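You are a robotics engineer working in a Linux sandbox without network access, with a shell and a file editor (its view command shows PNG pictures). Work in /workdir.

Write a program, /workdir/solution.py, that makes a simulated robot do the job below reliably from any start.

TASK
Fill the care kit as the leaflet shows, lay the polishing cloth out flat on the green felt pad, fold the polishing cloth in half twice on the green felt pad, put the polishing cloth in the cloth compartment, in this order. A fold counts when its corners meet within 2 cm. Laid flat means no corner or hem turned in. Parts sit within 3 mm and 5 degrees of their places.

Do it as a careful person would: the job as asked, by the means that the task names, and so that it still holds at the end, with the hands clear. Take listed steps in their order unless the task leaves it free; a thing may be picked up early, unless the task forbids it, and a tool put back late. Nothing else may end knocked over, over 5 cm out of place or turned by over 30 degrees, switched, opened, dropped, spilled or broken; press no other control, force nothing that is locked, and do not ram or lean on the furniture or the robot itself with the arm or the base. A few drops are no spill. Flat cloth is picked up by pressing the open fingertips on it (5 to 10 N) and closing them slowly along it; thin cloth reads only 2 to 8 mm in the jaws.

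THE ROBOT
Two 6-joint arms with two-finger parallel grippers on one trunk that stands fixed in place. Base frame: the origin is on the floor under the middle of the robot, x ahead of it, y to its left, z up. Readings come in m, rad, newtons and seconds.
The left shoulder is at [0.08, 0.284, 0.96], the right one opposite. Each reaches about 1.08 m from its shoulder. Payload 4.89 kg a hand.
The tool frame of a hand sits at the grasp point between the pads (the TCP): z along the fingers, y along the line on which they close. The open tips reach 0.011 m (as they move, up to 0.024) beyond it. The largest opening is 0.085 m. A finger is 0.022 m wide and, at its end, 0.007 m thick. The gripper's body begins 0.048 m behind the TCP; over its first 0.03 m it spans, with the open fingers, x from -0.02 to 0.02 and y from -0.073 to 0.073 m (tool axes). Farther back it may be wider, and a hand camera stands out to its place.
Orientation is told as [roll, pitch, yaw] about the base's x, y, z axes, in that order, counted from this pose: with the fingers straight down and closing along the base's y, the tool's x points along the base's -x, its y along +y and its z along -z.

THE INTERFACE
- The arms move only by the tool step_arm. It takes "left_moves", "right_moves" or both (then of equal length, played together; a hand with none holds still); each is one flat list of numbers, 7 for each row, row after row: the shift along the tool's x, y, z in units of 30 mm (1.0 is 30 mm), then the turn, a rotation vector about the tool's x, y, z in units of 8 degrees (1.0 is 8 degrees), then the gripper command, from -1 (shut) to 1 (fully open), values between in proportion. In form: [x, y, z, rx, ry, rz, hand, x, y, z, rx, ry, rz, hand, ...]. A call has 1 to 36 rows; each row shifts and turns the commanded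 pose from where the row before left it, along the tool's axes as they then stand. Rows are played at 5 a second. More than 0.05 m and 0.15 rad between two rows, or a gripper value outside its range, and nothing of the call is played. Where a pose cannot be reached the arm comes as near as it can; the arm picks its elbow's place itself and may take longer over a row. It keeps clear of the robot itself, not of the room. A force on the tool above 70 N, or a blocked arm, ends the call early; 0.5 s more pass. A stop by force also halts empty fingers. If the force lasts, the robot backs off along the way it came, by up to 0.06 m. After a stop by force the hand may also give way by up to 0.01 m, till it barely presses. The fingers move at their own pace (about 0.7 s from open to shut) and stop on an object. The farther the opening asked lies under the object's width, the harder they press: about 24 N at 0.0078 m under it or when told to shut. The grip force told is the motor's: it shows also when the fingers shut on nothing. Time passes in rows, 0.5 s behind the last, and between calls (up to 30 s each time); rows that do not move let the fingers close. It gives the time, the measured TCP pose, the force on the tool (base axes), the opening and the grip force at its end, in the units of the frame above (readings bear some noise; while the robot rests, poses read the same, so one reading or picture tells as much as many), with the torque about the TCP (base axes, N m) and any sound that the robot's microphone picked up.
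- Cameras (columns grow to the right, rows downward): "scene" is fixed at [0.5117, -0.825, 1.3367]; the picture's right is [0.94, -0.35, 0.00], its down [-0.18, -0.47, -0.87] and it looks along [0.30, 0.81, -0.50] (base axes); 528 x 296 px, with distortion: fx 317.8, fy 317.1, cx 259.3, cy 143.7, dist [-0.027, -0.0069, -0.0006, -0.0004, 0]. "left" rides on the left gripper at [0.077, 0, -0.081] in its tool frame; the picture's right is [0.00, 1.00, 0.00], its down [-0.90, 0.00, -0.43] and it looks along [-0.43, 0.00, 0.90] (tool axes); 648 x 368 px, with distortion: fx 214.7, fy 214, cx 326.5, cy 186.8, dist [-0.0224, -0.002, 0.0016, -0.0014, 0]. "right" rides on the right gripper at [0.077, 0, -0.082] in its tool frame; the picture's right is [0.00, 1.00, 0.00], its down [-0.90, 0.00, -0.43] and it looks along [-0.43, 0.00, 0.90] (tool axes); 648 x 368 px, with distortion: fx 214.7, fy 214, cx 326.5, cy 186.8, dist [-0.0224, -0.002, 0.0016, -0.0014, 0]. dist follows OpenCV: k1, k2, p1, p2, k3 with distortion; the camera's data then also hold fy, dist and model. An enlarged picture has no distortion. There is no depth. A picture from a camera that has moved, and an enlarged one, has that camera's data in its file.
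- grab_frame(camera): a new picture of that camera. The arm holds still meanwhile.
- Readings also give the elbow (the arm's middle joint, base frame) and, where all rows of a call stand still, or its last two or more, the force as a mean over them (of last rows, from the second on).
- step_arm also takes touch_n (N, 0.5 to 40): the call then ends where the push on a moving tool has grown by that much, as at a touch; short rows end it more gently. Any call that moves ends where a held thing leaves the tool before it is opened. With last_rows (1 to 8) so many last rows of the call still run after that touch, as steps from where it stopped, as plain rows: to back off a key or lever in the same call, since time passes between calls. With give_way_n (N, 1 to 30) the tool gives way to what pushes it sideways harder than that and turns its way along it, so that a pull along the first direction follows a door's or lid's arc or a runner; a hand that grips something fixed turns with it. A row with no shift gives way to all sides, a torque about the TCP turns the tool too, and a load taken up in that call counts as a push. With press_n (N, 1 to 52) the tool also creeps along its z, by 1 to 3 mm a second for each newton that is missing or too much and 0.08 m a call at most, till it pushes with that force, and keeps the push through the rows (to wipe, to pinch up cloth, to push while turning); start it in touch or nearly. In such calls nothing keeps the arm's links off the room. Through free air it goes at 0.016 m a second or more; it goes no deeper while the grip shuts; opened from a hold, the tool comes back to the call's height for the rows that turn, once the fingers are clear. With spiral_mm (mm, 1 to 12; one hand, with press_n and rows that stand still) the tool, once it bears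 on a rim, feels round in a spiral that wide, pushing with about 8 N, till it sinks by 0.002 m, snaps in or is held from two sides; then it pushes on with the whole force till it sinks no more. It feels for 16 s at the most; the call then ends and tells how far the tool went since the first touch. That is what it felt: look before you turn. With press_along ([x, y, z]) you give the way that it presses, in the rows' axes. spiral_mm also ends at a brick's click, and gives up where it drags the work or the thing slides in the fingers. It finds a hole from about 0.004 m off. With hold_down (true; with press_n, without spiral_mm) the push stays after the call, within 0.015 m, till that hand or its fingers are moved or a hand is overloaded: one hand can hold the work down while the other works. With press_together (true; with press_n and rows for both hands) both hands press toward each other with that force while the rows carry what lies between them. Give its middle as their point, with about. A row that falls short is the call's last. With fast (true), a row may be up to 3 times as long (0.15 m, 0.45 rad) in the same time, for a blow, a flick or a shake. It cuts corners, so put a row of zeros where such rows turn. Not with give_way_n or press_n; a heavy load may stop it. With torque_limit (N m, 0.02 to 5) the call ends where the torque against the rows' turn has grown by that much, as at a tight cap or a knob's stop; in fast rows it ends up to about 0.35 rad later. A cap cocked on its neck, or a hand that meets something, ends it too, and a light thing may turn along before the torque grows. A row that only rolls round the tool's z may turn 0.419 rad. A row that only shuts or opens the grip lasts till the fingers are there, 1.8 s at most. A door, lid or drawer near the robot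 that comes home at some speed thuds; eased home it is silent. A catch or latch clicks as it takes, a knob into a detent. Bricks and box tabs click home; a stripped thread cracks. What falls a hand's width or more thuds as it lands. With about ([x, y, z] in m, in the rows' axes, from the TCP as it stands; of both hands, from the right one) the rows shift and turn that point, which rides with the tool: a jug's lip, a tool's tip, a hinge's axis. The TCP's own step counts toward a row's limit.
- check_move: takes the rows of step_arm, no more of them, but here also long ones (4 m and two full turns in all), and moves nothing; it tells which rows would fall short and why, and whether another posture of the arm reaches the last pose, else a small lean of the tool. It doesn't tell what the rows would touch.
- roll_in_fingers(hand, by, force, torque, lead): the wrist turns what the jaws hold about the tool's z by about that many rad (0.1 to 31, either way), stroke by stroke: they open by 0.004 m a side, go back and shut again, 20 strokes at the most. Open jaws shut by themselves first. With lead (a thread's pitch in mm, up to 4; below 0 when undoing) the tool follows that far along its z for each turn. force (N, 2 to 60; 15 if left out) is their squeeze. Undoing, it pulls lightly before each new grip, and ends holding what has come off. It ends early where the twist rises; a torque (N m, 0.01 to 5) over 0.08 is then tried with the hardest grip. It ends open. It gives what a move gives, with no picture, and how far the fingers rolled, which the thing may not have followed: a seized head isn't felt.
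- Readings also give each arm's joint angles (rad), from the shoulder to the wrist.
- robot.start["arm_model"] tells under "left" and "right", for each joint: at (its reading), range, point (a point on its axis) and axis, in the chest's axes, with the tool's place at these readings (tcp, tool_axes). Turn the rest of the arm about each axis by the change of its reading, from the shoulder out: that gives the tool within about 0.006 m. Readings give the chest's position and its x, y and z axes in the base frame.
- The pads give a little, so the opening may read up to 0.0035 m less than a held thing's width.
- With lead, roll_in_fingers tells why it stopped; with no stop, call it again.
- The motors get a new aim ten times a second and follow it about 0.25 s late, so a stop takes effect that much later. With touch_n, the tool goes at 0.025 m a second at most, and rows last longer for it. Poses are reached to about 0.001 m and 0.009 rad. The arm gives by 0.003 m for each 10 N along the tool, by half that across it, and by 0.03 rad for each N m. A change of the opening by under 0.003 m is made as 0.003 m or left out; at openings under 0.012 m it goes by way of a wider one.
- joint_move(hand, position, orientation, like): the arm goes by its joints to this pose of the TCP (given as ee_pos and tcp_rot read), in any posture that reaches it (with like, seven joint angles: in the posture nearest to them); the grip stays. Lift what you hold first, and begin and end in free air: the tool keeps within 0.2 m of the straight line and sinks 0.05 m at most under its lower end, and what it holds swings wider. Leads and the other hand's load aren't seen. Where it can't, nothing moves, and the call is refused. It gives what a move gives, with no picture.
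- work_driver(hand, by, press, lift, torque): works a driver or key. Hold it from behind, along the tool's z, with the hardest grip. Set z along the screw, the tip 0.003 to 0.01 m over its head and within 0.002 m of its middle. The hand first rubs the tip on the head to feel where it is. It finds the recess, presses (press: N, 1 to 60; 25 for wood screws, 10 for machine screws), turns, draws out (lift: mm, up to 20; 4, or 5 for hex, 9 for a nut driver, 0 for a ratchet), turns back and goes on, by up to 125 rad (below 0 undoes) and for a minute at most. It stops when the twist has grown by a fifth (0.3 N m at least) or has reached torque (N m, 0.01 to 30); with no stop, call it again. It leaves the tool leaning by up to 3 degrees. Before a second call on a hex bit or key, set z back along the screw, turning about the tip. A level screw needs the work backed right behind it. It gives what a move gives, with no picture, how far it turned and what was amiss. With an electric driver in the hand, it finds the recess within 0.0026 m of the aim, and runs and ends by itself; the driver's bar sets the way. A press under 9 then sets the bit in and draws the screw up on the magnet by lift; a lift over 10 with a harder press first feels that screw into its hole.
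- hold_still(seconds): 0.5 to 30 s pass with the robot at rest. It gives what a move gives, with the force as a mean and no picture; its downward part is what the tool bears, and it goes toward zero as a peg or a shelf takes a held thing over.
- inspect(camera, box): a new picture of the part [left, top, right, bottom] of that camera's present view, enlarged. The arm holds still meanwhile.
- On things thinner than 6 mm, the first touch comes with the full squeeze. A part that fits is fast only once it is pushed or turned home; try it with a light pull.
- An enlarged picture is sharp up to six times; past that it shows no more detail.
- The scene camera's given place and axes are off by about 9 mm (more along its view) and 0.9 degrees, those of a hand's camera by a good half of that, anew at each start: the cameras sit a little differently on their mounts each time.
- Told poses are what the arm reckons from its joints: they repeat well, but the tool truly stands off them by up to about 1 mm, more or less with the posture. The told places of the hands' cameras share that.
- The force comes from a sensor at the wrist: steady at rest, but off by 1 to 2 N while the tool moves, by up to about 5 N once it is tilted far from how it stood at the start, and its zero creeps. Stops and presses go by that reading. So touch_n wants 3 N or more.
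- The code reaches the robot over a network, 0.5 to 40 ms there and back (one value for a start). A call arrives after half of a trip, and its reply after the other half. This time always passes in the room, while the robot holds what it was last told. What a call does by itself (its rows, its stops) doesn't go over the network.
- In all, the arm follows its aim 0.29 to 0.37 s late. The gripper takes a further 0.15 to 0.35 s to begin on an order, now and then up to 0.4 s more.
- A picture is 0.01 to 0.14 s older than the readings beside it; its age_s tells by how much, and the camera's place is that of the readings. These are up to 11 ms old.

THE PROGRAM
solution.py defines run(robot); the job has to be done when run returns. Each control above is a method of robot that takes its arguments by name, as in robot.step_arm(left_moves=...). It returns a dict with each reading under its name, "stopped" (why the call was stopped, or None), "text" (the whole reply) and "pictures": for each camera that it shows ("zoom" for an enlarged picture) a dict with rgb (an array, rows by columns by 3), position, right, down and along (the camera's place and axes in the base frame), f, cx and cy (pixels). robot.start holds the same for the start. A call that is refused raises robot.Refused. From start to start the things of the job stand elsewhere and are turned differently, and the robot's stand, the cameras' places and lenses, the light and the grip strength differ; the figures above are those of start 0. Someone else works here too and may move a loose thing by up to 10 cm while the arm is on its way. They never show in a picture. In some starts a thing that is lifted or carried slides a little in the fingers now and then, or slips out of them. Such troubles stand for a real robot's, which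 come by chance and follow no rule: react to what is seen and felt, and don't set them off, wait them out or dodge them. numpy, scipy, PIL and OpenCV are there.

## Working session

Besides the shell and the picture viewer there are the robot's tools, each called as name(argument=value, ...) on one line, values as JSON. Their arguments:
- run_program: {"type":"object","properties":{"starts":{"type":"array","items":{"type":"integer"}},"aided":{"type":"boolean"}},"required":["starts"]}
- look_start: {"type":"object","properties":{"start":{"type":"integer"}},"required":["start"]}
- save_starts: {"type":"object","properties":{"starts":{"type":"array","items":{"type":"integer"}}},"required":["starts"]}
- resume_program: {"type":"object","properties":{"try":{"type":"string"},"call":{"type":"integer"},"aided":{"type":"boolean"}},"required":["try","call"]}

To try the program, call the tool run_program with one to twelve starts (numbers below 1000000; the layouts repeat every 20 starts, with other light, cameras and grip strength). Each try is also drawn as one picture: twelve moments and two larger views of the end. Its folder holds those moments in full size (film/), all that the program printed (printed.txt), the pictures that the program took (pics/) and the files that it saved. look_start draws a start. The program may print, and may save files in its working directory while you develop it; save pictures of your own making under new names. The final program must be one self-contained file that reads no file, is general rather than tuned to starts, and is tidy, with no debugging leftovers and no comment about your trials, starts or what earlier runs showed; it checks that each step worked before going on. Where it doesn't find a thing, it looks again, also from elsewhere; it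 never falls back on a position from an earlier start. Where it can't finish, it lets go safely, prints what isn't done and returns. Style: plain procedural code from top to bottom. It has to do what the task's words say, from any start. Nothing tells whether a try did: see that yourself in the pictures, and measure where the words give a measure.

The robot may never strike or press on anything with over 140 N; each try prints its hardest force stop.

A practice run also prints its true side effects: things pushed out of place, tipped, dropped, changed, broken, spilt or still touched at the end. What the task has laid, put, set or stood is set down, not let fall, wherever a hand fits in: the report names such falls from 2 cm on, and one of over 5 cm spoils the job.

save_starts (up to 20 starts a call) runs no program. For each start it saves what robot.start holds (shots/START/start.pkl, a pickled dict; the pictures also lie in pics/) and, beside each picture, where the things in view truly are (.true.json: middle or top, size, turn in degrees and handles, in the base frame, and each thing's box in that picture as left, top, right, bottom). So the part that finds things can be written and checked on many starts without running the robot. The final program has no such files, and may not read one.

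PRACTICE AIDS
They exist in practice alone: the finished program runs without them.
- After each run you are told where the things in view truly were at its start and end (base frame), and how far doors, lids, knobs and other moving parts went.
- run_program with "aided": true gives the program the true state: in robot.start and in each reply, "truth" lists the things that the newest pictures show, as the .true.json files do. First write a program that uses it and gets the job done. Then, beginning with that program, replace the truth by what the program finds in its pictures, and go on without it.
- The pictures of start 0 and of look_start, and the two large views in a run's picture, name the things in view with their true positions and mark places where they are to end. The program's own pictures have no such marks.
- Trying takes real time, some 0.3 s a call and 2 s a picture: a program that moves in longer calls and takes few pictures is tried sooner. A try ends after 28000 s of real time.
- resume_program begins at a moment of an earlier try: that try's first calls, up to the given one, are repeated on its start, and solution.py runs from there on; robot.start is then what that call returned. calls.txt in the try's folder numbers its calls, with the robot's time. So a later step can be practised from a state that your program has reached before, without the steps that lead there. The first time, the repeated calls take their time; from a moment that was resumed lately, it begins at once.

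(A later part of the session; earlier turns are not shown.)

```bash
cd /workdir && cat src/30_find.py src/35_survey.py
```

```text
# ---------------------------------------------------------------- the pad, the tray and the parts

PAD_SIZE = (0.346, 0.346, 0.003)
TRAY_SIZE = (0.202, 0.342, 0.034)
TRAY_FLOOR = 0.006
TRAY_PLATE = 0.022
TRAY_WALL = 0.006
COMPARTMENT = vec(0, 0.07, TRAY_FLOOR)
PLAY = 0.002

# The parts in the leaflet's order. size: diameter or sides; shape: heights with the share of that size
# there; shown: the rings of that shape that bear its colour; tone: that colour, and the heights at
# which to look for it; hold: height of the fingertips on the part; width: what the jaws close on.
STICK = dict(size=0.018, shape=((0, 1), (0.052, 1), (0.062, 0.67)), shown=(0, 1, 2),
             levels=(0.010, 0.020, 0.030, 0.040, 0.050), hold=0.034, width=0.018)
PARTS = {
    "wax tin": dict(size=0.056, shape=((0, 1), (0.023, 1), (0.030, 1)), shown=(1, 2),
                    tone="yellow", levels=(0.030,), hold=0.019, width=0.056),
    "cork block": dict(size=(0.080, 0.050), shape=((0, 1), (0.030, 1)), shown=(0, 1),
                       tone="cork", levels=(0.030,), hold=0.019, width=0.050),
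    "wax brush": dict(size=0.044, shape=((0, 1), (0.021, 1), (0.032, 1), (0.036, 0.64), (0.060, 0.64)), shown=(1, 2),
                      tone="beech", levels=(0.022, 0.032), hold=0.041, width=0.028),
    "oil bottle": dict(size=0.034, shape=((0, 1), (0.061, 1), (0.075, 0.62), (0.091, 0.62)), shown=(0, 1),
                       tone="brown", levels=(0.056, 0.064), hold=0.040, width=0.034),
    "red wax stick": dict(STICK, tone="red"),
    "yellow wax stick": dict(STICK, tone="yellow"),
    "black wax stick": dict(STICK, tone="black"),
}

for _part in PARTS.values():
    _part["height"] = _part["shape"][-1][0]

# For each colour, how well a part has to stand out, and the mix of red, green and blue that shows its edge.
LEAST_MATCH = {"yellow": 0.25, "cork": 0.45, "beech": 0.4, "brown": 0.15, "red": 0.25, "black": 0.15}
EDGE_MIX = {"yellow": (1, 0, -0.6), "cork": (1, 0, -0.6), "beech": (1, 0, -0.6), "brown": (2, 0, -1.7),
            "red": (2, -2, 0), "black": (-0.6, -0.6, -0.6)}

# The pockets in the tray's own frame.
POCKETS = {
    "wax tin": (0.058, -0.070), "cork block": (-0.030, -0.068), "wax brush": (0.060, -0.135),
    "oil bottle": (0.004, -0.135), "red wax stick": (-0.076, -0.151),
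    "yellow wax stick": (-0.076, -0.113), "black wax stick": (-0.043, -0.132),
}


def outline(size, z, centre=(0, 0)):
    if np.size(size) == 1:
        return circle_edges(centre, size, z, 32)
    return rectangle_edges(centre, size, z, spacing=0.006)


def pad_model(pic, place):
    return [(mix(pic, -1, 1, 0), *block_outline(pic, place, PAD_SIZE), 0.08)]


def tray_model(pic, place):
    wood = mix(pic, 1, 0, 0)
    edges = [(wood, *block_outline(pic, place, TRAY_SIZE), 0.3)]
    for name, centre in S["pockets"].items():
        if name not in S["packed"]:
            edges.append((-wood, *outline(np.add(PARTS[name]["size"], PLAY), TRAY_PLATE, centre), 0.09))
    return edges


def find_pad(pic, table):
    """The pad's place, from one picture; its known size tells the table's height."""
    centre, cell = pic["eye"][:2] + (0.2, 0), 0.004
    for _ in range(2):
        plan = plan_view([pic], "felt", centre, 0.6, [table], cell, unseen=0.35)
        score, spot, yaw = best_match(plan, centre, cell, PAD_SIZE[:2], np.radians(range(-30, 31, 3)), 0.03)
        if score < 0.45:
            return None
        place, met = fit_edges([pic], vec(*spot, table, yaw), pad_model, (0.02, 0.01, 0.005), (0, 1, 2, 3))
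        table = place[2]
    return place if met > 0.35 else None


def table_ends(pics, start, way, across):
    """How far the table's top goes on from a point, along lines that lie side by side."""
    ahead = np.arange(0.008, 0.6, 0.001)
    lines = start + across[:, None, None] * np.cross(UP, way) + ahead[None, :, None] * way
    ends = []
    for pic in pics:
        seen = sample(pic, pic["free"], lines) > 0.99
        top = seen & (sample(pic, likeness(pic, "table"), lines) > 0.5)
        beyond = ndimage.binary_opening(seen & ~top, np.ones((1, 5)))
        room = ndimage.binary_opening(~top, np.ones((1, 90)), border_value=1)
        edge = (beyond & room)[:, 1:] & top[:, :-1]
        ends += list(ahead[1:][edge.argmax(1)][edge.any(1)])
    return np.median(ends) if len(ends) > 8 else None


def find_tray(pics, near, half):
    cell, z = 0.003, S["table"] + TRAY_SIZE[2]
    plan = plan_view(pics, "pine", near, half + 0.22, [z], cell, unseen=0.4)
    allowed = np.abs(grid((0, 0), half + 0.22, 0, cell)).max(-1) < half
    score, spot, yaw = best_match(plan, near, cell, TRAY_SIZE[:2], np.radians(range(-45, 46, 3)), 0.02, allowed)
    fits = [fit_edges(pics, vec(*spot, S["table"], yaw + flip), tray_model, (0.016, 0.008, 0.004, 0.003))
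            for flip in (0, np.pi)]
    place, met = max(fits, key=lambda fit: fit[1])
    return place if score > 0.3 and met > 0.3 else None


def part_rings(name, rings=None, margin=0.0):
    """Points round a part at close heights, in its own frame, with their outward normals."""
    part = PARTS[name]
    heights, shares = np.transpose([part["shape"][k] for k in rings] if rings else part["shape"])
    levels = np.unique(np.r_[heights, np.arange(heights[0], heights[-1], 0.006)])
    found = [outline(np.multiply(part["size"], np.interp(z, heights, shares)) + 2 * margin, z) for z in levels]
    return np.concatenate([f[0] for f in found]), np.concatenate([f[1] for f in found])


def part_points(name, place, margin=0.0):
    return placed(place, part_rings(name, margin=margin)[0])


def without(pics, shapes):
    """The pictures with these convex things masked out."""
    pics = [dict(pic, free=pic["free"].copy()) for pic in pics]
    for pic in pics:
        for points in shapes:
            blot(pic, pic["free"], points)
    return pics


def tray_points(margin=0.0):
    half = np.divide(TRAY_SIZE, 2) + margin
    return placed(S["tray"], box_corners((-half[0], -half[1], 0), (half[0], half[1], TRAY_SIZE[2])))


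def foot_height(spot):
    on_pad = np.abs((at_height(spot, 0) - S["pad"][:3]) @ turn(S["pad"][3]))[:2].max() < PAD_SIZE[0] / 2
    return S["table"] + on_pad * PAD_SIZE[2]


def match_part(pics, name, centre, half, cell=0.002, foot=None):
    """The best place for an upright part near a point, and how well it stands out there."""
    part = PARTS[name]
    span = half + np.max(part["size"])
    slim = np.max(part["size"]) < 0.02
    heights = (foot or S["table"]) + vec(*part["levels"])
    plan = plan_view(pics, part["tone"], centre, span, heights, cell, strict=slim)
    cells = grid(centre, span, 0, cell)
    allowed = np.abs(cells[..., :2] - centre[:2]).max(-1) <= half
    allowed &= (cells[..., 0] > S["edge"]) & (cells[..., 1] > S["end"])
    yaws = [0.0] if np.size(part["size"]) == 1 else np.radians(range(-90, 90, 6))
    score, spot, yaw = best_match(plan, centre, cell, part["size"], yaws, 0.008, allowed)
    return score, None if spot is None else vec(*spot, foot or foot_height(spot), yaw)


def part_model(name):
    points, normals = part_rings(name, PARTS[name]["shown"])

    def model(pic, place):
        pixels = project(pic, placed(place, points))
        hull = ConvexHull(pixels).equations
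        depth = -(pixels @ hull[:, :2].T + hull[:, 2]).max(1)
        on_outline = depth < 0.0002 * pic["focal"][0] / np.linalg.norm(place[:3] - pic["eye"])
        return [(mix(pic, *EDGE_MIX[PARTS[name]["tone"]]), points[on_outline], normals[on_outline], 0.15)]
    return model


def fit_part(pic, name, place):
    free = (0, 1) if np.size(PARTS[name]["size"]) == 1 else (0, 1, 3)
    return fit_edges([pic], place, part_model(name), (0.006, 0.003, 0.002), free)


def pocket_place(name):
    return vec(*placed(S["tray"], vec(*S["pockets"][name], TRAY_FLOOR)), S["tray"][3])


def packed_shapes(margin=0.003):
    return [part_points(name, pocket_place(name), margin) for name in S["packed"]]


def loose_shapes(but=None, margin=0.003):
    return [part_points(name, place, margin) for name, place in S["loose"].items() if name != but]


def other_things(name):
    """What to mask out when looking for a part; for a black one also the shadows round the others' feet."""
    shapes = [tray_points(0.003)] + packed_shapes() + loose_shapes(name)
    if PARTS[name]["tone"] == "black":
        wide = [tray_points(0.012)] + loose_shapes(name, 0.012)
        shapes += [points[points[:, 2] < S["table"] + 0.005] for points in wide]
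    return shapes


def spot_parts(pics, centre, half):
    """Note where the loose parts stand, the large ones first so that they are not taken for small ones."""
    S["loose"] = {}
    for name in PARTS:
        if name not in S["packed"]:
            score, place = match_part(without(pics, other_things(name)), name, centre, half)
            if score > LEAST_MATCH[PARTS[name]["tone"]]:
                S["loose"][name] = place


def parts_unmoved(pic):
    """Refine the places of the loose parts in a picture. False if one of them has gone from its place."""
    for name, place in S["loose"].items():
        masked = without([pic], other_things(name))[0]
        if sample(masked, masked["free"], part_points(name, place)[None]).mean() > 0.6:
            score, found = match_part([masked], name, place, 0.03, 0.001)
            if score < 0.8 * LEAST_MATCH[PARTS[name]["tone"]]:
                return False
            S["loose"][name] = found
    return True


# ---------------------------------------------------------------- getting to know the bench

TOUCH_GAP = 0.0016


class Stuck(Exception):
    """The job cannot go on."""


def view_pose(hand, place, x, y, z, yaw=0.0, lean=0.0):
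    return reachable(hand, placed(place, vec(x, y, z)), place[3] + yaw, lean * heading(place[3])[:2])


def park(hand):
    """Take a hand up and off to its own side."""
    q = here(hand)
    high = max(q[2], S["table"] + 0.2)
    side = S["pad"][1] + (0.36 if hand == "left" else -0.5)
    move(hand, reachable(hand, at_height(q, high), q[3]), pose(vec(S["edge"], side, S["table"] + 0.25)), step=0.048)


def sight_pad():
    pic = prepared(S["robot"].start["pictures"]["left"], "left", here("left"), opening("left"))
    for y, lean in ((0.2, (0, 0)), (0.3, (0.3, -0.3)), (0.4, (0.3, 0.3))):
        pad = find_pad(pic, 0.75)
        if pad is not None:
            return pad
        move("left", pose(vec(0.65, y, 1.1), 0, lean), width=0)
        pic = look("left")
    raise Stuck("the felt pad was not found")


def feel_table():
    """The table's height, from a touch on the pad."""
    spot = placed(S["pad"], vec(-0.06, 0.05, 0))
    move("left", pose(spot + 0.04 * UP), step=0.048)
    move("left", pose(spot - 0.05 * UP), step=0.005, touch_n=3)
    if not touched():
        raise Stuck("the felt pad is not where it was seen")
    return here("left")[2] - PAD_SIZE[2] - TOUCH_GAP


def sight_tray(near, hidden=lambda: []):
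    """The tray's place, seen from above a point or else from both sides of it."""
    for aside in (0.0, -0.15, 0.15):
        move("right", view_pose("right", vec(*near[:2], S["table"], 0), -0.15, aside, 0.24, 0, -0.1), step=0.048)
        tray = find_tray(without([look("right")], hidden()), near, 0.25)
        if tray is not None:
            return tray
    raise Stuck("the tray was not found")


def overview(aside=0.0):
    """Two pictures of the table's front part, from which the loose parts are placed."""
    pics = []
    tray = vec(*S["tray"][:3], 0)
    for y in sorted((0.08, -0.22), key=lambda y: abs(tray[1] + y - here("right")[1])):
        q = view_pose("right", tray, -0.15 + abs(aside), y + aside, 0.22, 3 * aside, -0.2)
        move("right", q, step=0.048, width=0)
        pics.append(look("right"))
    if S["end"] is None:
        start = vec(S["edge"] + 0.12, tray[1] - 0.18, S["table"])
        end = table_ends(pics, start, vec(0, -1, 0), np.linspace(-0.1, 0.1, 21))
        S["end"] = start[1] - (end or 0.4)
    spot_parts(pics, tray[:3] + (-0.08, -0.05, 0), 0.45)


def survey():
    """Find the pad, the table and the tray, and with them how the hand cameras truly sit."""
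    S.update(packed=[], loose={}, pockets=POCKETS, end=None)
    S["pad"] = sight_pad()
    move("left", view_pose("left", S["pad"], -0.06, 0, 0.24), step=0.048, width=0)
    S["grey"].clear()
    pics = {"left": [look("left")], "right": []}
    again = find_pad(pics["left"][0], S["pad"][2])
    S["pad"] = S["pad"] if again is None else again
    S["pad"][2] = S["table"] = feel_table()
    move("left", shifted(here("left"), 0.1 * UP), step=0.048)
    S["grip"]["right"] = 0
    S["tray"] = sight_tray(S["pad"][:3] + (0.05, -0.4, 0))
    for left, right in (((-0.04, 0.02, 0.22, 1.4), (-0.03, -0.10, 0.13, 1.4)),
                        ((-0.08, 0.10, 0.12, 0, 0.5), (-0.06, -0.08, 0.24, 0, 0.45)),
                        ((-0.04, 0.00, 0.22, -1.5), (-0.03, -0.13, 0.13, -1.4))):
        follow({"left": [view_pose("left", S["pad"], *left)], "right": [view_pose("right", S["tray"], *right)]}, 0.048)
        for hand in HANDS:
            pics[hand].append(look(hand))
    S["pad"] = fit_edges(pics["left"], S["pad"], pad_model, (0.02, 0.008, 0.004), calibrate=True)[0]
    S["tray"] = fit_edges(pics["right"], S["tray"], tray_model, (0.016, 0.008, 0.004, 0.003), calibrate=True)[0]
    rim = placed(S["pad"], vec(-PAD_SIZE[0] / 2, 0, 0))
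    corrected = [aimed(pic, S["mount"]["left"]) for pic in pics["left"]]
    margin = table_ends(corrected, rim, vec(-1, 0, 0), np.linspace(-0.15, 0.15, 31))
    if margin is None:
        raise Stuck("the table's front edge was not found")
    S["edge"] = rim[0] - margin
    park("left")
```

```bash
cd /workdir && cat src/40_kit.py src/50_spread.py
```

```text
# ---------------------------------------------------------------- filling the kit

CAMERA_BOX = ((0.02, 0.0, -0.14), (0.10, 0.035, -0.09))
HOVER = 0.118
POCKET_DEPTH = TRAY_PLATE - TRAY_FLOOR


def tray_rims():
    """Points on the tops of the tray's walls and of its divider."""
    rims = [rectangle_edges((0, 0), np.subtract(TRAY_SIZE[:2], 2 * inset), z, 0.004, 0)[0]
            for inset in (0, TRAY_WALL) for z in (TRAY_SIZE[2], TRAY_SIZE[2] - 0.006)]
    divider = [(x, y, TRAY_SIZE[2]) for x in np.arange(-0.096, 0.097, 0.004) for y in (-0.031, -0.025)]
    return placed(S["tray"], np.concatenate(rims + [divider]))


def obstacles(but=None):
    return np.concatenate([tray_rims()] + packed_shapes(0) + loose_shapes(but, 0))


def clearance(q, width, points, more=()):
    """The least gap between these points and the hand."""
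    local = (points[np.linalg.norm(points[:, :2] - q[:2], axis=1) < 0.13] - q[:3]) @ tool_axes(q)
    local[:, 1] = np.abs(local[:, 1])
    gap = 0.05
    for low, high in (*finger_boxes(width), CAMERA_BOX, *more):
        out = np.maximum(low - local, local - high)
        gap = (np.linalg.norm(np.maximum(out, 0), axis=1) + np.minimum(out.max(1), 0)).min(initial=gap)
    return gap


def grasp_pose(name, place, grasp):
    """The hand's pose on a part that stands at a place. It leans only in the plane of the pads."""
    yaw = place[3] + grasp["turn"]
    height = PARTS[name]["hold"] + 0.011 * abs(np.sin(grasp["lean"])) - tip_shortfall(grasp["width"])
    return pose(place[:3] + grasp["along"] * heading(yaw) + height * UP, yaw, grasp["lean"] * heading(yaw)[:2])


def within_reach(q):
    outward = arm_plane("right", q[:3])
    return abs(q[3] - outward) < 2.9 and all(stretch("right", shifted(q, z * UP)) < LONGEST_STRETCH for z in (0, 0.1))


def plan_grasp(name, goal):
    """The grasp, and the turns of the part at both ends, that leave the fingers the most room."""
    part, place, near = PARTS[name], S["loose"][name], obstacles(but=name)
    if np.size(part["size"]) == 1:
        kinds = [dict(turn=0.0, along=0.0, width=part["width"])]
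        starts, ends = np.radians(range(-130, 131, 10)), goal[3] + np.radians(range(-100, 101, 5))
    else:
        kinds = [dict(turn=0.0, along=a, width=part["size"][1]) for a in (0, -0.012, 0.012, -0.022, 0.022)]
        kinds += [dict(turn=QUARTER, along=0.0, width=part["size"][0])]
        starts, ends = wrap(place[3], np.pi) + np.pi * vec(-1, 0, 1), goal[3] + np.pi * vec(-1, 0)
    options = []
    for kind in kinds:
        for end in ends:
            for lean in np.arange(0, 0.45, 0.03) * np.sign(np.cos(end + kind["turn"] - arm_plane("right", goal[:3]))):
                grasp = dict(kind, lean=lean, end=end - goal[3])
                q = grasp_pose(name, vec(*goal[:3], end), grasp)
                if within_reach(q) and abs(q[3]) < 2:
                    room = clearance(q, kind["width"] + 0.005, near)
                    worth = min(room, 0.004) - 0.0004 * abs(q[3]) - 0.004 * abs(lean) - 0.05 * abs(kind["along"])
                    options.append((worth - 0.003 * (kind["width"] > 0.07), room, grasp))
                    break
    best = None
    for worth, room, grasp in sorted(options, key=lambda option: -option[0])[:8]:
        for start in starts:
            for spare in (0.02, 0.012):
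                trial = dict(grasp, start=start, open=min(grasp["width"] + spare, WIDEST))
                q = grasp_pose(name, vec(*place[:3], start), trial)
                if within_reach(q):
                    gap = clearance(q, trial["open"], near)
                    total = worth + min(gap, 0.008) + 0.1 * spare - 0.0005 * abs(start - goal[3] - grasp["end"])
                    if best is None or total > best[0]:
                        best = (total, dict(trial, room=min(room, gap)))


def start_place(name, grasp):
    place = S["loose"][name]
    is_round = np.size(PARTS[name]["size"]) == 1
    return vec(*place[:3], grasp["start"] + (0 if is_round else wrap(place[3] - grasp["start"], np.pi)))


def rise(hand, z):
    q = here(hand)
    if q[2] < z - 0.005:
        move(hand, shifted(q, (z - q[2]) * UP))


def pick_part(name, goal):
    """Take hold of a part. Returns the grasp, or None if the part was not where it had been seen."""
    grasp = plan_grasp(name, goal)
    for _ in range(3):
        if grasp is None:
            return None
        seen = S["loose"][name]
        q = grasp_pose(name, start_place(name, grasp), grasp)
        move("right", shifted(q, (S["table"] + HOVER - q[2]) * UP), step=0.048, width=grasp["open"])
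        pic = look("right", seen[:3] + 0.03 * UP, 0.24)
        if not parts_unmoved(pic):
            return None
        S["loose"][name], met = fit_part(without([pic], loose_shapes(but=name))[0], name, S["loose"][name])
        if met < 0.35:
            return None
        q = grasp_pose(name, start_place(name, grasp), grasp)
        if apart(seen, S["loose"][name]) < 0.012 and \
                clearance(q, grasp["open"], obstacles(but=name)) > min(grasp["room"], 0.004) - 0.002:
            break
        grasp = plan_grasp(name, goal)
    else:
        return None
    clear = shifted(q, (PARTS[name]["height"] - PARTS[name]["hold"] + 0.012) * UP)
    move("right", clear)
    move("right", q, step=0.005, touch_n=5)
    if S["now"]["stopped"]:
        return None
    settle("right", q)
    set_grip(["right"], 0)
    if abs(opening("right") - grasp["width"] + 0.001) > 0.004:
        set_grip(["right"], grasp["open"])
        return None
    return grasp


def held_place(name, grasp):
    """Where the part in the right hand is, going by the hand's pose."""
    q = here("right")
    yaw = q[3] - grasp["turn"]
    return vec(*(q[:3] - grasp_pose(name, vec(0, 0, 0, yaw), grasp)[:3]), yaw)


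def carry_part(name, grasp, q):
    """Bring the held part over a pose, no higher than what stands on the way demands."""
    part, start, near = PARTS[name], here("right"), obstacles(but=name)
    half = np.max(part["size"]) / 2 + abs(grasp["along"])
    load = ((-half, 0, -0.03), (half, half, part["hold"] + half * abs(grasp["lean"])))
    for lift in np.arange(0.042, 0.12, 0.006):
        a, b = (shifted(p, (start[2] + lift - p[2]) * UP) for p in (start, q))
        if min(clearance(a + (b - a) * k, grasp["width"], near, [load]) for k in np.linspace(0.1, 0.9, 25)) > 0.006:
            break
    return move("right", a, step=0.02) and move("right", b, step=0.03)


def tray_unmoved(pic, hidden=()):
    """Whether the tray, which lies loose, is still at its place."""
    masked = without([pic], packed_shapes() + loose_shapes() + list(hidden))
    place, met = fit_edges(masked, S["tray"], tray_model, (0.005, 0.003, 0.002))
    return met > 0.5 and apart(place, S["tray"]) < 0.005


def seat_part(name, grasp):
    """Lower the held part into its pocket, feeling for the pocket if it lands on the rim."""
    goal = pocket_place(name) + (0, 0, 0, grasp["end"])
    q = grasp_pose(name, goal, grasp)
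    above = shifted(q, (POCKET_DEPTH + 0.007) * UP)
    move("right", above, step=0.02)
    settle("right", above)
    move("right", shifted(q, -0.003 * UP), step=0.003, touch_n=4)
    if here("right")[2] - q[2] > 0.6 * POCKET_DEPTH:
        down = tool_axes(q).T @ -UP
        move("right", here("right"), press_n=8, spiral_mm=4, press_along=[float(v) for v in down])
    if here("right")[2] - q[2] > 0.003:
        move("right", shifted(here("right"), (q[2] - 0.002 - here("right")[2]) * UP), step=0.003, touch_n=6)
    return here("right")[2] - q[2] < 0.6 * POCKET_DEPTH and opening("right") > grasp["width"] - 0.006


def pack_part(name):
    grasp = pick_part(name, pocket_place(name))
    if grasp is None:
        return False
    del S["loose"][name]
    goal = pocket_place(name) + (0, 0, 0, grasp["end"])
    if carry_part(name, grasp, grasp_pose(name, goal, grasp)):
        def in_hand():
            return [part_points(name, held_place(name, grasp), 0.006)]
        if not tray_unmoved(look("right", goal[:3], 0.26), in_hand()):
            S["tray"] = sight_tray(S["tray"][:3], in_hand)
            carry_part(name, grasp, grasp_pose(name, pocket_place(name) + (0, 0, 0, grasp["end"]), grasp))
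        if seat_part(name, grasp):
            S["packed"].append(name)
    set_grip(["right"], grasp["width"] + 0.005)
    return name in S["packed"]


def fill_kit():
    overview()
    for name in PARTS:
        for attempt in range(4):
            if attempt or name not in S["loose"]:
                overview((0, 0, 0.06, -0.06)[attempt])
            done = name in S["loose"] and pack_part(name)
            rise("right", S["table"] + HOVER)
            if done:
                break


# ---------------------------------------------------------------- laying the cloth out

SIDE = 0.29
DIAGONAL = SIDE * np.sqrt(2)
CELL = 0.001


def pad_top():
    return S["table"] + PAD_SIZE[2]


def cloth_outline(pic, centre, half, z):
    """The cloth's outline on the bench, as points a millimetre apart at the height z, or None."""
    plan = plan_view(without([pic], [tray_points(0.004)] + packed_shapes()), "cloth", centre, half, [z], CELL)
    cells = grid(centre, half, z, CELL)
    mask = ((plan > 0.5) & (cells[..., 0] > S["edge"] + 0.002)).astype(np.uint8)
    mask = cv2.morphologyEx(mask, cv2.MORPH_CLOSE, np.ones((3, 3), np.uint8))
    contours = cv2.findContours(mask, cv2.RETR_EXTERNAL, cv2.CHAIN_APPROX_NONE)[0]
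    contour = max(contours, key=cv2.contourArea, default=None)
    if contour is None or cv2.contourArea(contour) * CELL ** 2 < 0.006:
        return None
    return cells[contour[:, 0, 1], contour[:, 0, 0]]


def area_and_middle(points):
    moments = cv2.moments(points[:, :2].astype(np.float32) * 1000)
    return moments["m00"] / 1e6, vec(moments["m10"], moments["m01"], 0) / moments["m00"] / 1000 + points[0, 2] * UP


def farthest(points, way):
    return points[(points @ way).argmax()]


def look_down(hand, spot, height, size):
    """An enlarged picture of a place from straight above it, with the fingers shut."""
    move(hand, reachable(hand, vec(spot[0] + 0.03, spot[1], S["table"] + height)), step=0.048, width=0)
    return look(hand, spot, size)


def sight_cloth():
    """The outline of the cloth, wherever it lies on the bench."""
    for x, y in ((-0.05, 0.28), (-0.05, 0.0), (0.0, 0.5)):
        move("left", view_pose("left", S["pad"], x, y, 0.27), step=0.048, width=0)
        outline = cloth_outline(look("left"), here("left")[:3], 0.5, S["table"] + 0.01)
        if outline is not None:
            return outline
    raise Stuck("the cloth was not found")


def holds_cloth(hand):
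    return 0.0007 < opening(hand) < 0.009


def grasp_tip(outline):
    """Take the raised corner of the heap by its faces, with the left hand."""
    outward, pitch = heading(np.radians(-139)), np.radians(38)
    near = farthest(outline, outward) - 0.04 * outward
    close = cloth_outline(look_down("left", near, 0.14, 0.2), near, 0.12, S["table"] + 0.009)
    if close is None:
        return False
    tip = farthest(close, outward)
    yaw = bearing(area_and_middle(outline)[1] - tip) + 0.1
    spot = at_height(tip, S["table"] + 0.011 * np.sin(pitch) + 0.002) + 0.011 * heading(yaw)
    q = pose(spot, yaw, pitch * heading(yaw)[:2])
    back = shifted(q, -0.04 * heading(yaw) + 0.005 * UP)
    move("left", shifted(back, 0.06 * UP), back, width=0.028)
    move("left", q, step=0.01)
    set_grip(["left"], 0)
    return holds_cloth("left")


def held_corner_pose(spot, yaw, slant):
    return reachable("left", spot, yaw, -slant * heading(yaw)[:2])


def draw_over_edge(twist):
    """Hang the held cloth before the table and draw it over the edge, which opens it, onto the pad."""
    low, yaw = S["table"] + 0.025, twist - QUARTER
    end = placed(S["pad"], vec(SIDE / 2 - 0.024, SIDE / 2 - 0.008, 0.015))
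    arc = [at_height(end, low)]
    for bend in np.linspace(np.pi / 4, 0, 8, endpoint=False):
        arc.insert(0, arc[0] - 0.042 * heading(bend - np.pi / 64 + 0.68))
    x, y, high = S["edge"], arc[0][1], S["table"] + 0.38
    start = here("left")
    move("left", reachable("left", at_height(start, S["table"] + 0.13) * 0.9 + 0.1 * vec(x, y, high), start[3], start[4:] / 2),
         pose(vec(x + 0.1, (start[1] + y) / 2, high), (start[3] + yaw) / 2),
         held_corner_pose(vec(x - 0.12, y, high), yaw, 0.5),
         held_corner_pose(vec(x - 0.12, y, low + 0.085), yaw, 0.5),
         held_corner_pose(vec(x - 0.03, y, low + 0.005), yaw, 0.5), step=0.03)
    spy("hang")
    way = [held_corner_pose(vec(x + 0.12, y, low), yaw, 0.5)]
    for k, spot in enumerate(arc):
        way.append(held_corner_pose(spot, (1 - k / 8) * twist / 2 - QUARTER + k * np.pi / 32, 0.4 - 0.04 * k))
    move("left", *way[:2], step=0.02)
    spy("half")
    move("left", *way[2:], step=0.02)


def wings(outline, corner):
    """How far the cloth reaches from the held corner along its diagonal, to the left and to the right."""
    tail = outline[np.linalg.norm(outline - corner, axis=1).argmax()]
    along = unit((corner - tail) * (1, 1, 0))
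    aside = (outline - corner) @ np.cross(UP, along)
    return apart(tail, corner), aside.max(), -aside.min(), bearing(along)


def let_go(hands, width=0.03):
    set_grip(hands, width)
    follow({hand: [shifted(here(hand), 0.08 * UP - 0.015 * tool_axes(here(hand))[:, 2])] for hand in hands}, 0.03)


def spread_cloth():
    park("right")
    if not grasp_tip(sight_cloth()):
        raise Stuck("no corner")
    twist = 0.5
    for _ in range(3):
        draw_over_edge(twist)
        move("right", view_pose("right", S["pad"], -0.05, -0.1, 0.24), step=0.048, width=0)
        outline = cloth_outline(look("right"), S["pad"][:3], 0.35, pad_top())
        length, left, right, _ = wings(outline, here("left")[:3])
        park("right")
        if min(left, right) > 0.18 and length > 0.36:
            break
        twist += np.pi if max(left, right) < 0.18 else np.sign(left - right) * np.interp(min(left, right), (0.05, 0.18), (1.4, 0.5))
    move("left", pose(at_height(here("left"), pad_top() + 0.01), here("left")[3], here("left")[4:]), step=0.01)
    let_go(["left"])
    look_down("left", S["pad"][:3] - (0.06, 0, 0), 0.24, 0.5)
```

```bash
cd /workdir; cat mk.sh; cat dev/dbg.py; cat dev/st.py; cat dev/off.py; cat dev/r_spread.py dev/r_kit.py
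```

```text
#!/bin/bash
cd /workdir; cat src/*.py dev/dbg.py > solution.py; [ -n "$2" ] && python3 dev/st.py "$2" >> solution.py; cat dev/$1.py >> solution.py; python3 -m py_compile solution.py

# ---- dev helpers
import pickle, time, sys, traceback
D = dict(n=0, calls=0, truth={}, t0=time.time())
def log(*a):
    with open('log.txt', 'a') as f: print(*a, file=f)
def r3(v, k=4): return np.round(np.array(v, float), k).tolist()
def who():
    return '/'.join([f.name for f in traceback.extract_stack()[:-2] if f.name not in ('follow', 'move', '<module>', 'run', 'look', 'call', '<lambda>', '<listcomp>','<dictcomp>') and f.filename == who.__code__.co_filename][-2:])
class Spy:
    def __init__(s, robot): s.r = robot; s.start = robot.start; s.Refused = robot.Refused
    def __getattr__(s, name):
        def call(**kw):
            r = getattr(s.r, name)(**kw); D['calls'] += 1
            D['truth'].update({t['name']: t for t in r.get('truth') or []})
            if name in ('grab_frame', 'inspect'):
                pic = dict(list(r['pictures'].values())[0]); h = kw['camera']; pic.update(hand=h, truth=r.get('truth'))
                if h in HANDS: pic.update(q=here(h), width=opening(h))
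                pic['S'] = {k: v for k, v in S.items() if k not in ('robot', 'now') and not callable(v)}
                D['n'] += 1; D['last'] = r.get('truth'); tag = f"{D['n']:03d}_{who().split('/')[-1]}"
                pickle.dump(pic, open(tag + '.pkl', 'wb')); log(f"#{D['calls']} PIC {tag} {h}")
            else:
                old = S['now']; S['now'] = r
                for h in HANDS:
                    if h + '_moves' in kw or kw.get('hand') == h:
                        extra = [l[:160] for l in r['text'].split('\n') if not l.startswith(('chest', 'left joints', 'right joints', 'left_', 'right_', 't:', 'stopped'))]
                        log(f"#{D['calls']} t={r['t']:.1f} {who()} {h[0]} q={r3(here(h))} F={r[h+'_wrist_force']} w={r[h+'_width']}", (r['stopped'] or '')[:90], extra or '')
                S['now'] = old
            return r
        return call
def keep(tag): pickle.dump({k: v for k, v in S.items() if k not in ('robot', 'now') and not callable(v)}, open(f'{tag}.state', 'wb')); log('STATE', tag, D['calls'])
def hook(name, after):
    f = globals()[name]
    def wrapped(*a, **k):
        out = f(*a, **k)
        try: after(out, *a, **k)
        except Exception as e: log('hook', name, repr(e))
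        return out
    globals()[name] = wrapped
def seen(name): return {t['name']: t for t in D.get('last') or []}.get(name)
hook('fit_part', lambda o, pic, n, pl: log('   fit', n, r3(o[0]), round(o[1], 2), 'err', seen(n) and r3((o[0][:2] - seen(n)['centre'][:2]) * 1000, 1), seen(n) and seen(n)['centre']))
hook('tray_unmoved', lambda o, *a: log('   tray', o, r3(S['tray']), [(t['name'], t.get('centre'), t.get('yaw')) for t in D.get('last') or [] if 'tray' in t['name'] or (t['name'] in PARTS and t['name'] not in S['loose'] and t['name'] not in S['packed'])]))
hook('spot_parts', lambda o, *a: log('   spot', {n: round(apart(p, D['truth'][n]['centre']) * 1000) if n in D['truth'] else r3(p) for n, p in S['loose'].items()}))
hook('plan_grasp', lambda o, *a: log('   plan', o and {k: round(float(v), 3) for k, v in o.items()}))
hook('survey', lambda o: (log('   survey', {k: r3(S[k]) for k in ('pad', 'tray', 'edge', 'table')}, {h: r3(S['mount'][h] * 1000, 1) for h in HANDS}), keep('survey')))
def spy(tag, at=None, size=0.5):
    pic = D.get('scene')
    if pic is None: pic = D['scene'] = dict(position=vec(0.5117,-0.825,1.3367), right=vec(.94,-.35,0), down=vec(-.18,-.47,-.87), along=vec(.3,.81,-.5))
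    at = vec(S['pad'][0]-0.12, S['pad'][1]-0.03, 0.76) if at is None else at
    d = at - pic['position']; z = d @ pic['along']; u = 318*(d@pic['right'])/z+259; v = 317*(d@pic['down'])/z+144; s = 318*size/z/2
    r = S['robot'].r.inspect(camera='scene', box=[int(max(0,u-s*1.4)), int(max(0,v-s*0.8)), int(min(528,u+s*1.4)), int(min(296,v+s*0.8))]); D['calls'] += 1; D['n'] += 1
    pickle.dump(dict(rgb=r['pictures']['zoom']['rgb'][::-1,::-1]), open(f"{D['n']:03d}_spy_{tag}.pkl", 'wb'))
    t = {t['name']: t for t in r.get('truth') or []}.get('polishing cloth'); log(f"#{D['calls']} SPY", tag, t and (t['own_corners'], t['top_z'], t['lies_open']))
def cl():
    t = seen('polishing cloth'); return t and (t['own_corners'], t['top_z'], t['lies_open'])
hook('look', lambda o, *a: cl() and S.get('packed') and len(S['packed']) == 7 and log('   cloth', cl()))
hook('wings', lambda o, *a: log('   wings', r3(o, 3)))
def resume(robot, state):
    import base64
    S.clear(); S.update(pickle.loads(base64.b64decode(state))); S['robot'] = Spy(robot)
    S['now'] = robot.start if 'left_ee_pos' in robot.start else S['robot'].r.step_arm(left_moves=[0]*6+[2*S['grip']['left']/WIDEST-1])
    for h in HANDS: S['grip'][h] = 0 if opening(h) < 0.01 else opening(h)
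# usage: st.py picture-or-state glob -> prints STATE literal
import sys,glob,pickle,base64
f=sorted(glob.glob('runs/'+sys.argv[1]))[-1]; s=pickle.load(open(f,'rb')); s=s.get('S',s)
for h in s['camera']:
    if len(s['camera'][h])==2:
        import json; p=[q for q in (pickle.load(open(g,'rb')) for g in sorted(glob.glob(f.rsplit('/',1)[0]+'/00*.pkl'))) if q['hand']==h][0]
        s['camera'][h]=(*s['camera'][h],{k:p[k] for k in ('f','fy','cx','cy','dist')},p['rgb'].shape); 
        if h=='left': s['table']-=0.0016; s['pad'][2]=s['tray'][2]=s['table']
if len(s['packed'])==6: s['packed'].append('black wax stick')
print('STATE=',base64.b64encode(pickle.dumps(s)))
import sys,glob,pickle,os
for f in sorted(glob.glob('/workdir/src/*.py')): exec(compile(open(f).read(),f,'exec'))
np.set_printoptions(precision=4,suppress=True,linewidth=200)
S["grey"]={}; S["mount"]={h:np.zeros(6) for h in HANDS}
def L(d,n):
    p=pickle.load(open(f'{d}/{n}.pkl','rb')); return prepared(p,p['hand'],p['q'],p['width'])
def TR(d):
    s=int(d.split('start')[1])%20; import json; T={}
    for f in glob.glob(f'/workdir/shots/{s}/pics/*.true.json'): T.update({t['name']:t for t in json.load(open(f))['things']})
    for f in glob.glob(d+'/p_*.pkl'): T.update({t['name']:t for t in pickle.load(open(f,'rb'))['truth'] or []})
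    return T
def show(ims,cols,W=None,out='v/a.png'):
    ims=[np.clip(i,0,255).astype(np.uint8) for i in ims]; ims=[i if i.ndim==3 else np.dstack([i]*3) for i in ims]
    W=W or 1400//cols; H=int(W*ims[0].shape[0]/ims[0].shape[1]); ims=[cv2.resize(i,(W,H),interpolation=cv2.INTER_AREA) for i in ims]
    while len(ims)%cols: ims.append(ims[0]*0)
    cv2.imwrite(out,np.vstack([np.hstack(ims[i:i+cols]) for i in range(0,len(ims),cols)])[...,::-1])
def tv(pic,c,half,z,cell=0.001,image=None):
    return np.ascontiguousarray(sample(pic,pic['rgb'] if image is None else image,grid(c,half,z,cell))[::-1,::-1])
DS=sorted(glob.glob('runs/03[23]_start*'))
def LS(f):
    f=glob.glob('runs/'+f+'*.pkl')[0]; p=pickle.load(open(f,'rb')); S.update(p['S']); o=prepared(p,p['hand'],p['q'],p['width']); o['T']={t['name']:t for t in p.get('truth') or []}; return o
def run(robot):
    resume(robot, STATE); spread_cloth()
    print(S['now']['t'], round(time.time()-D['t0']))
def run(robot):
    begin(Spy(robot)); survey(); fill_kit()
    print(S['packed'], S['now']['t'], round(time.time()-D['t0']))
```

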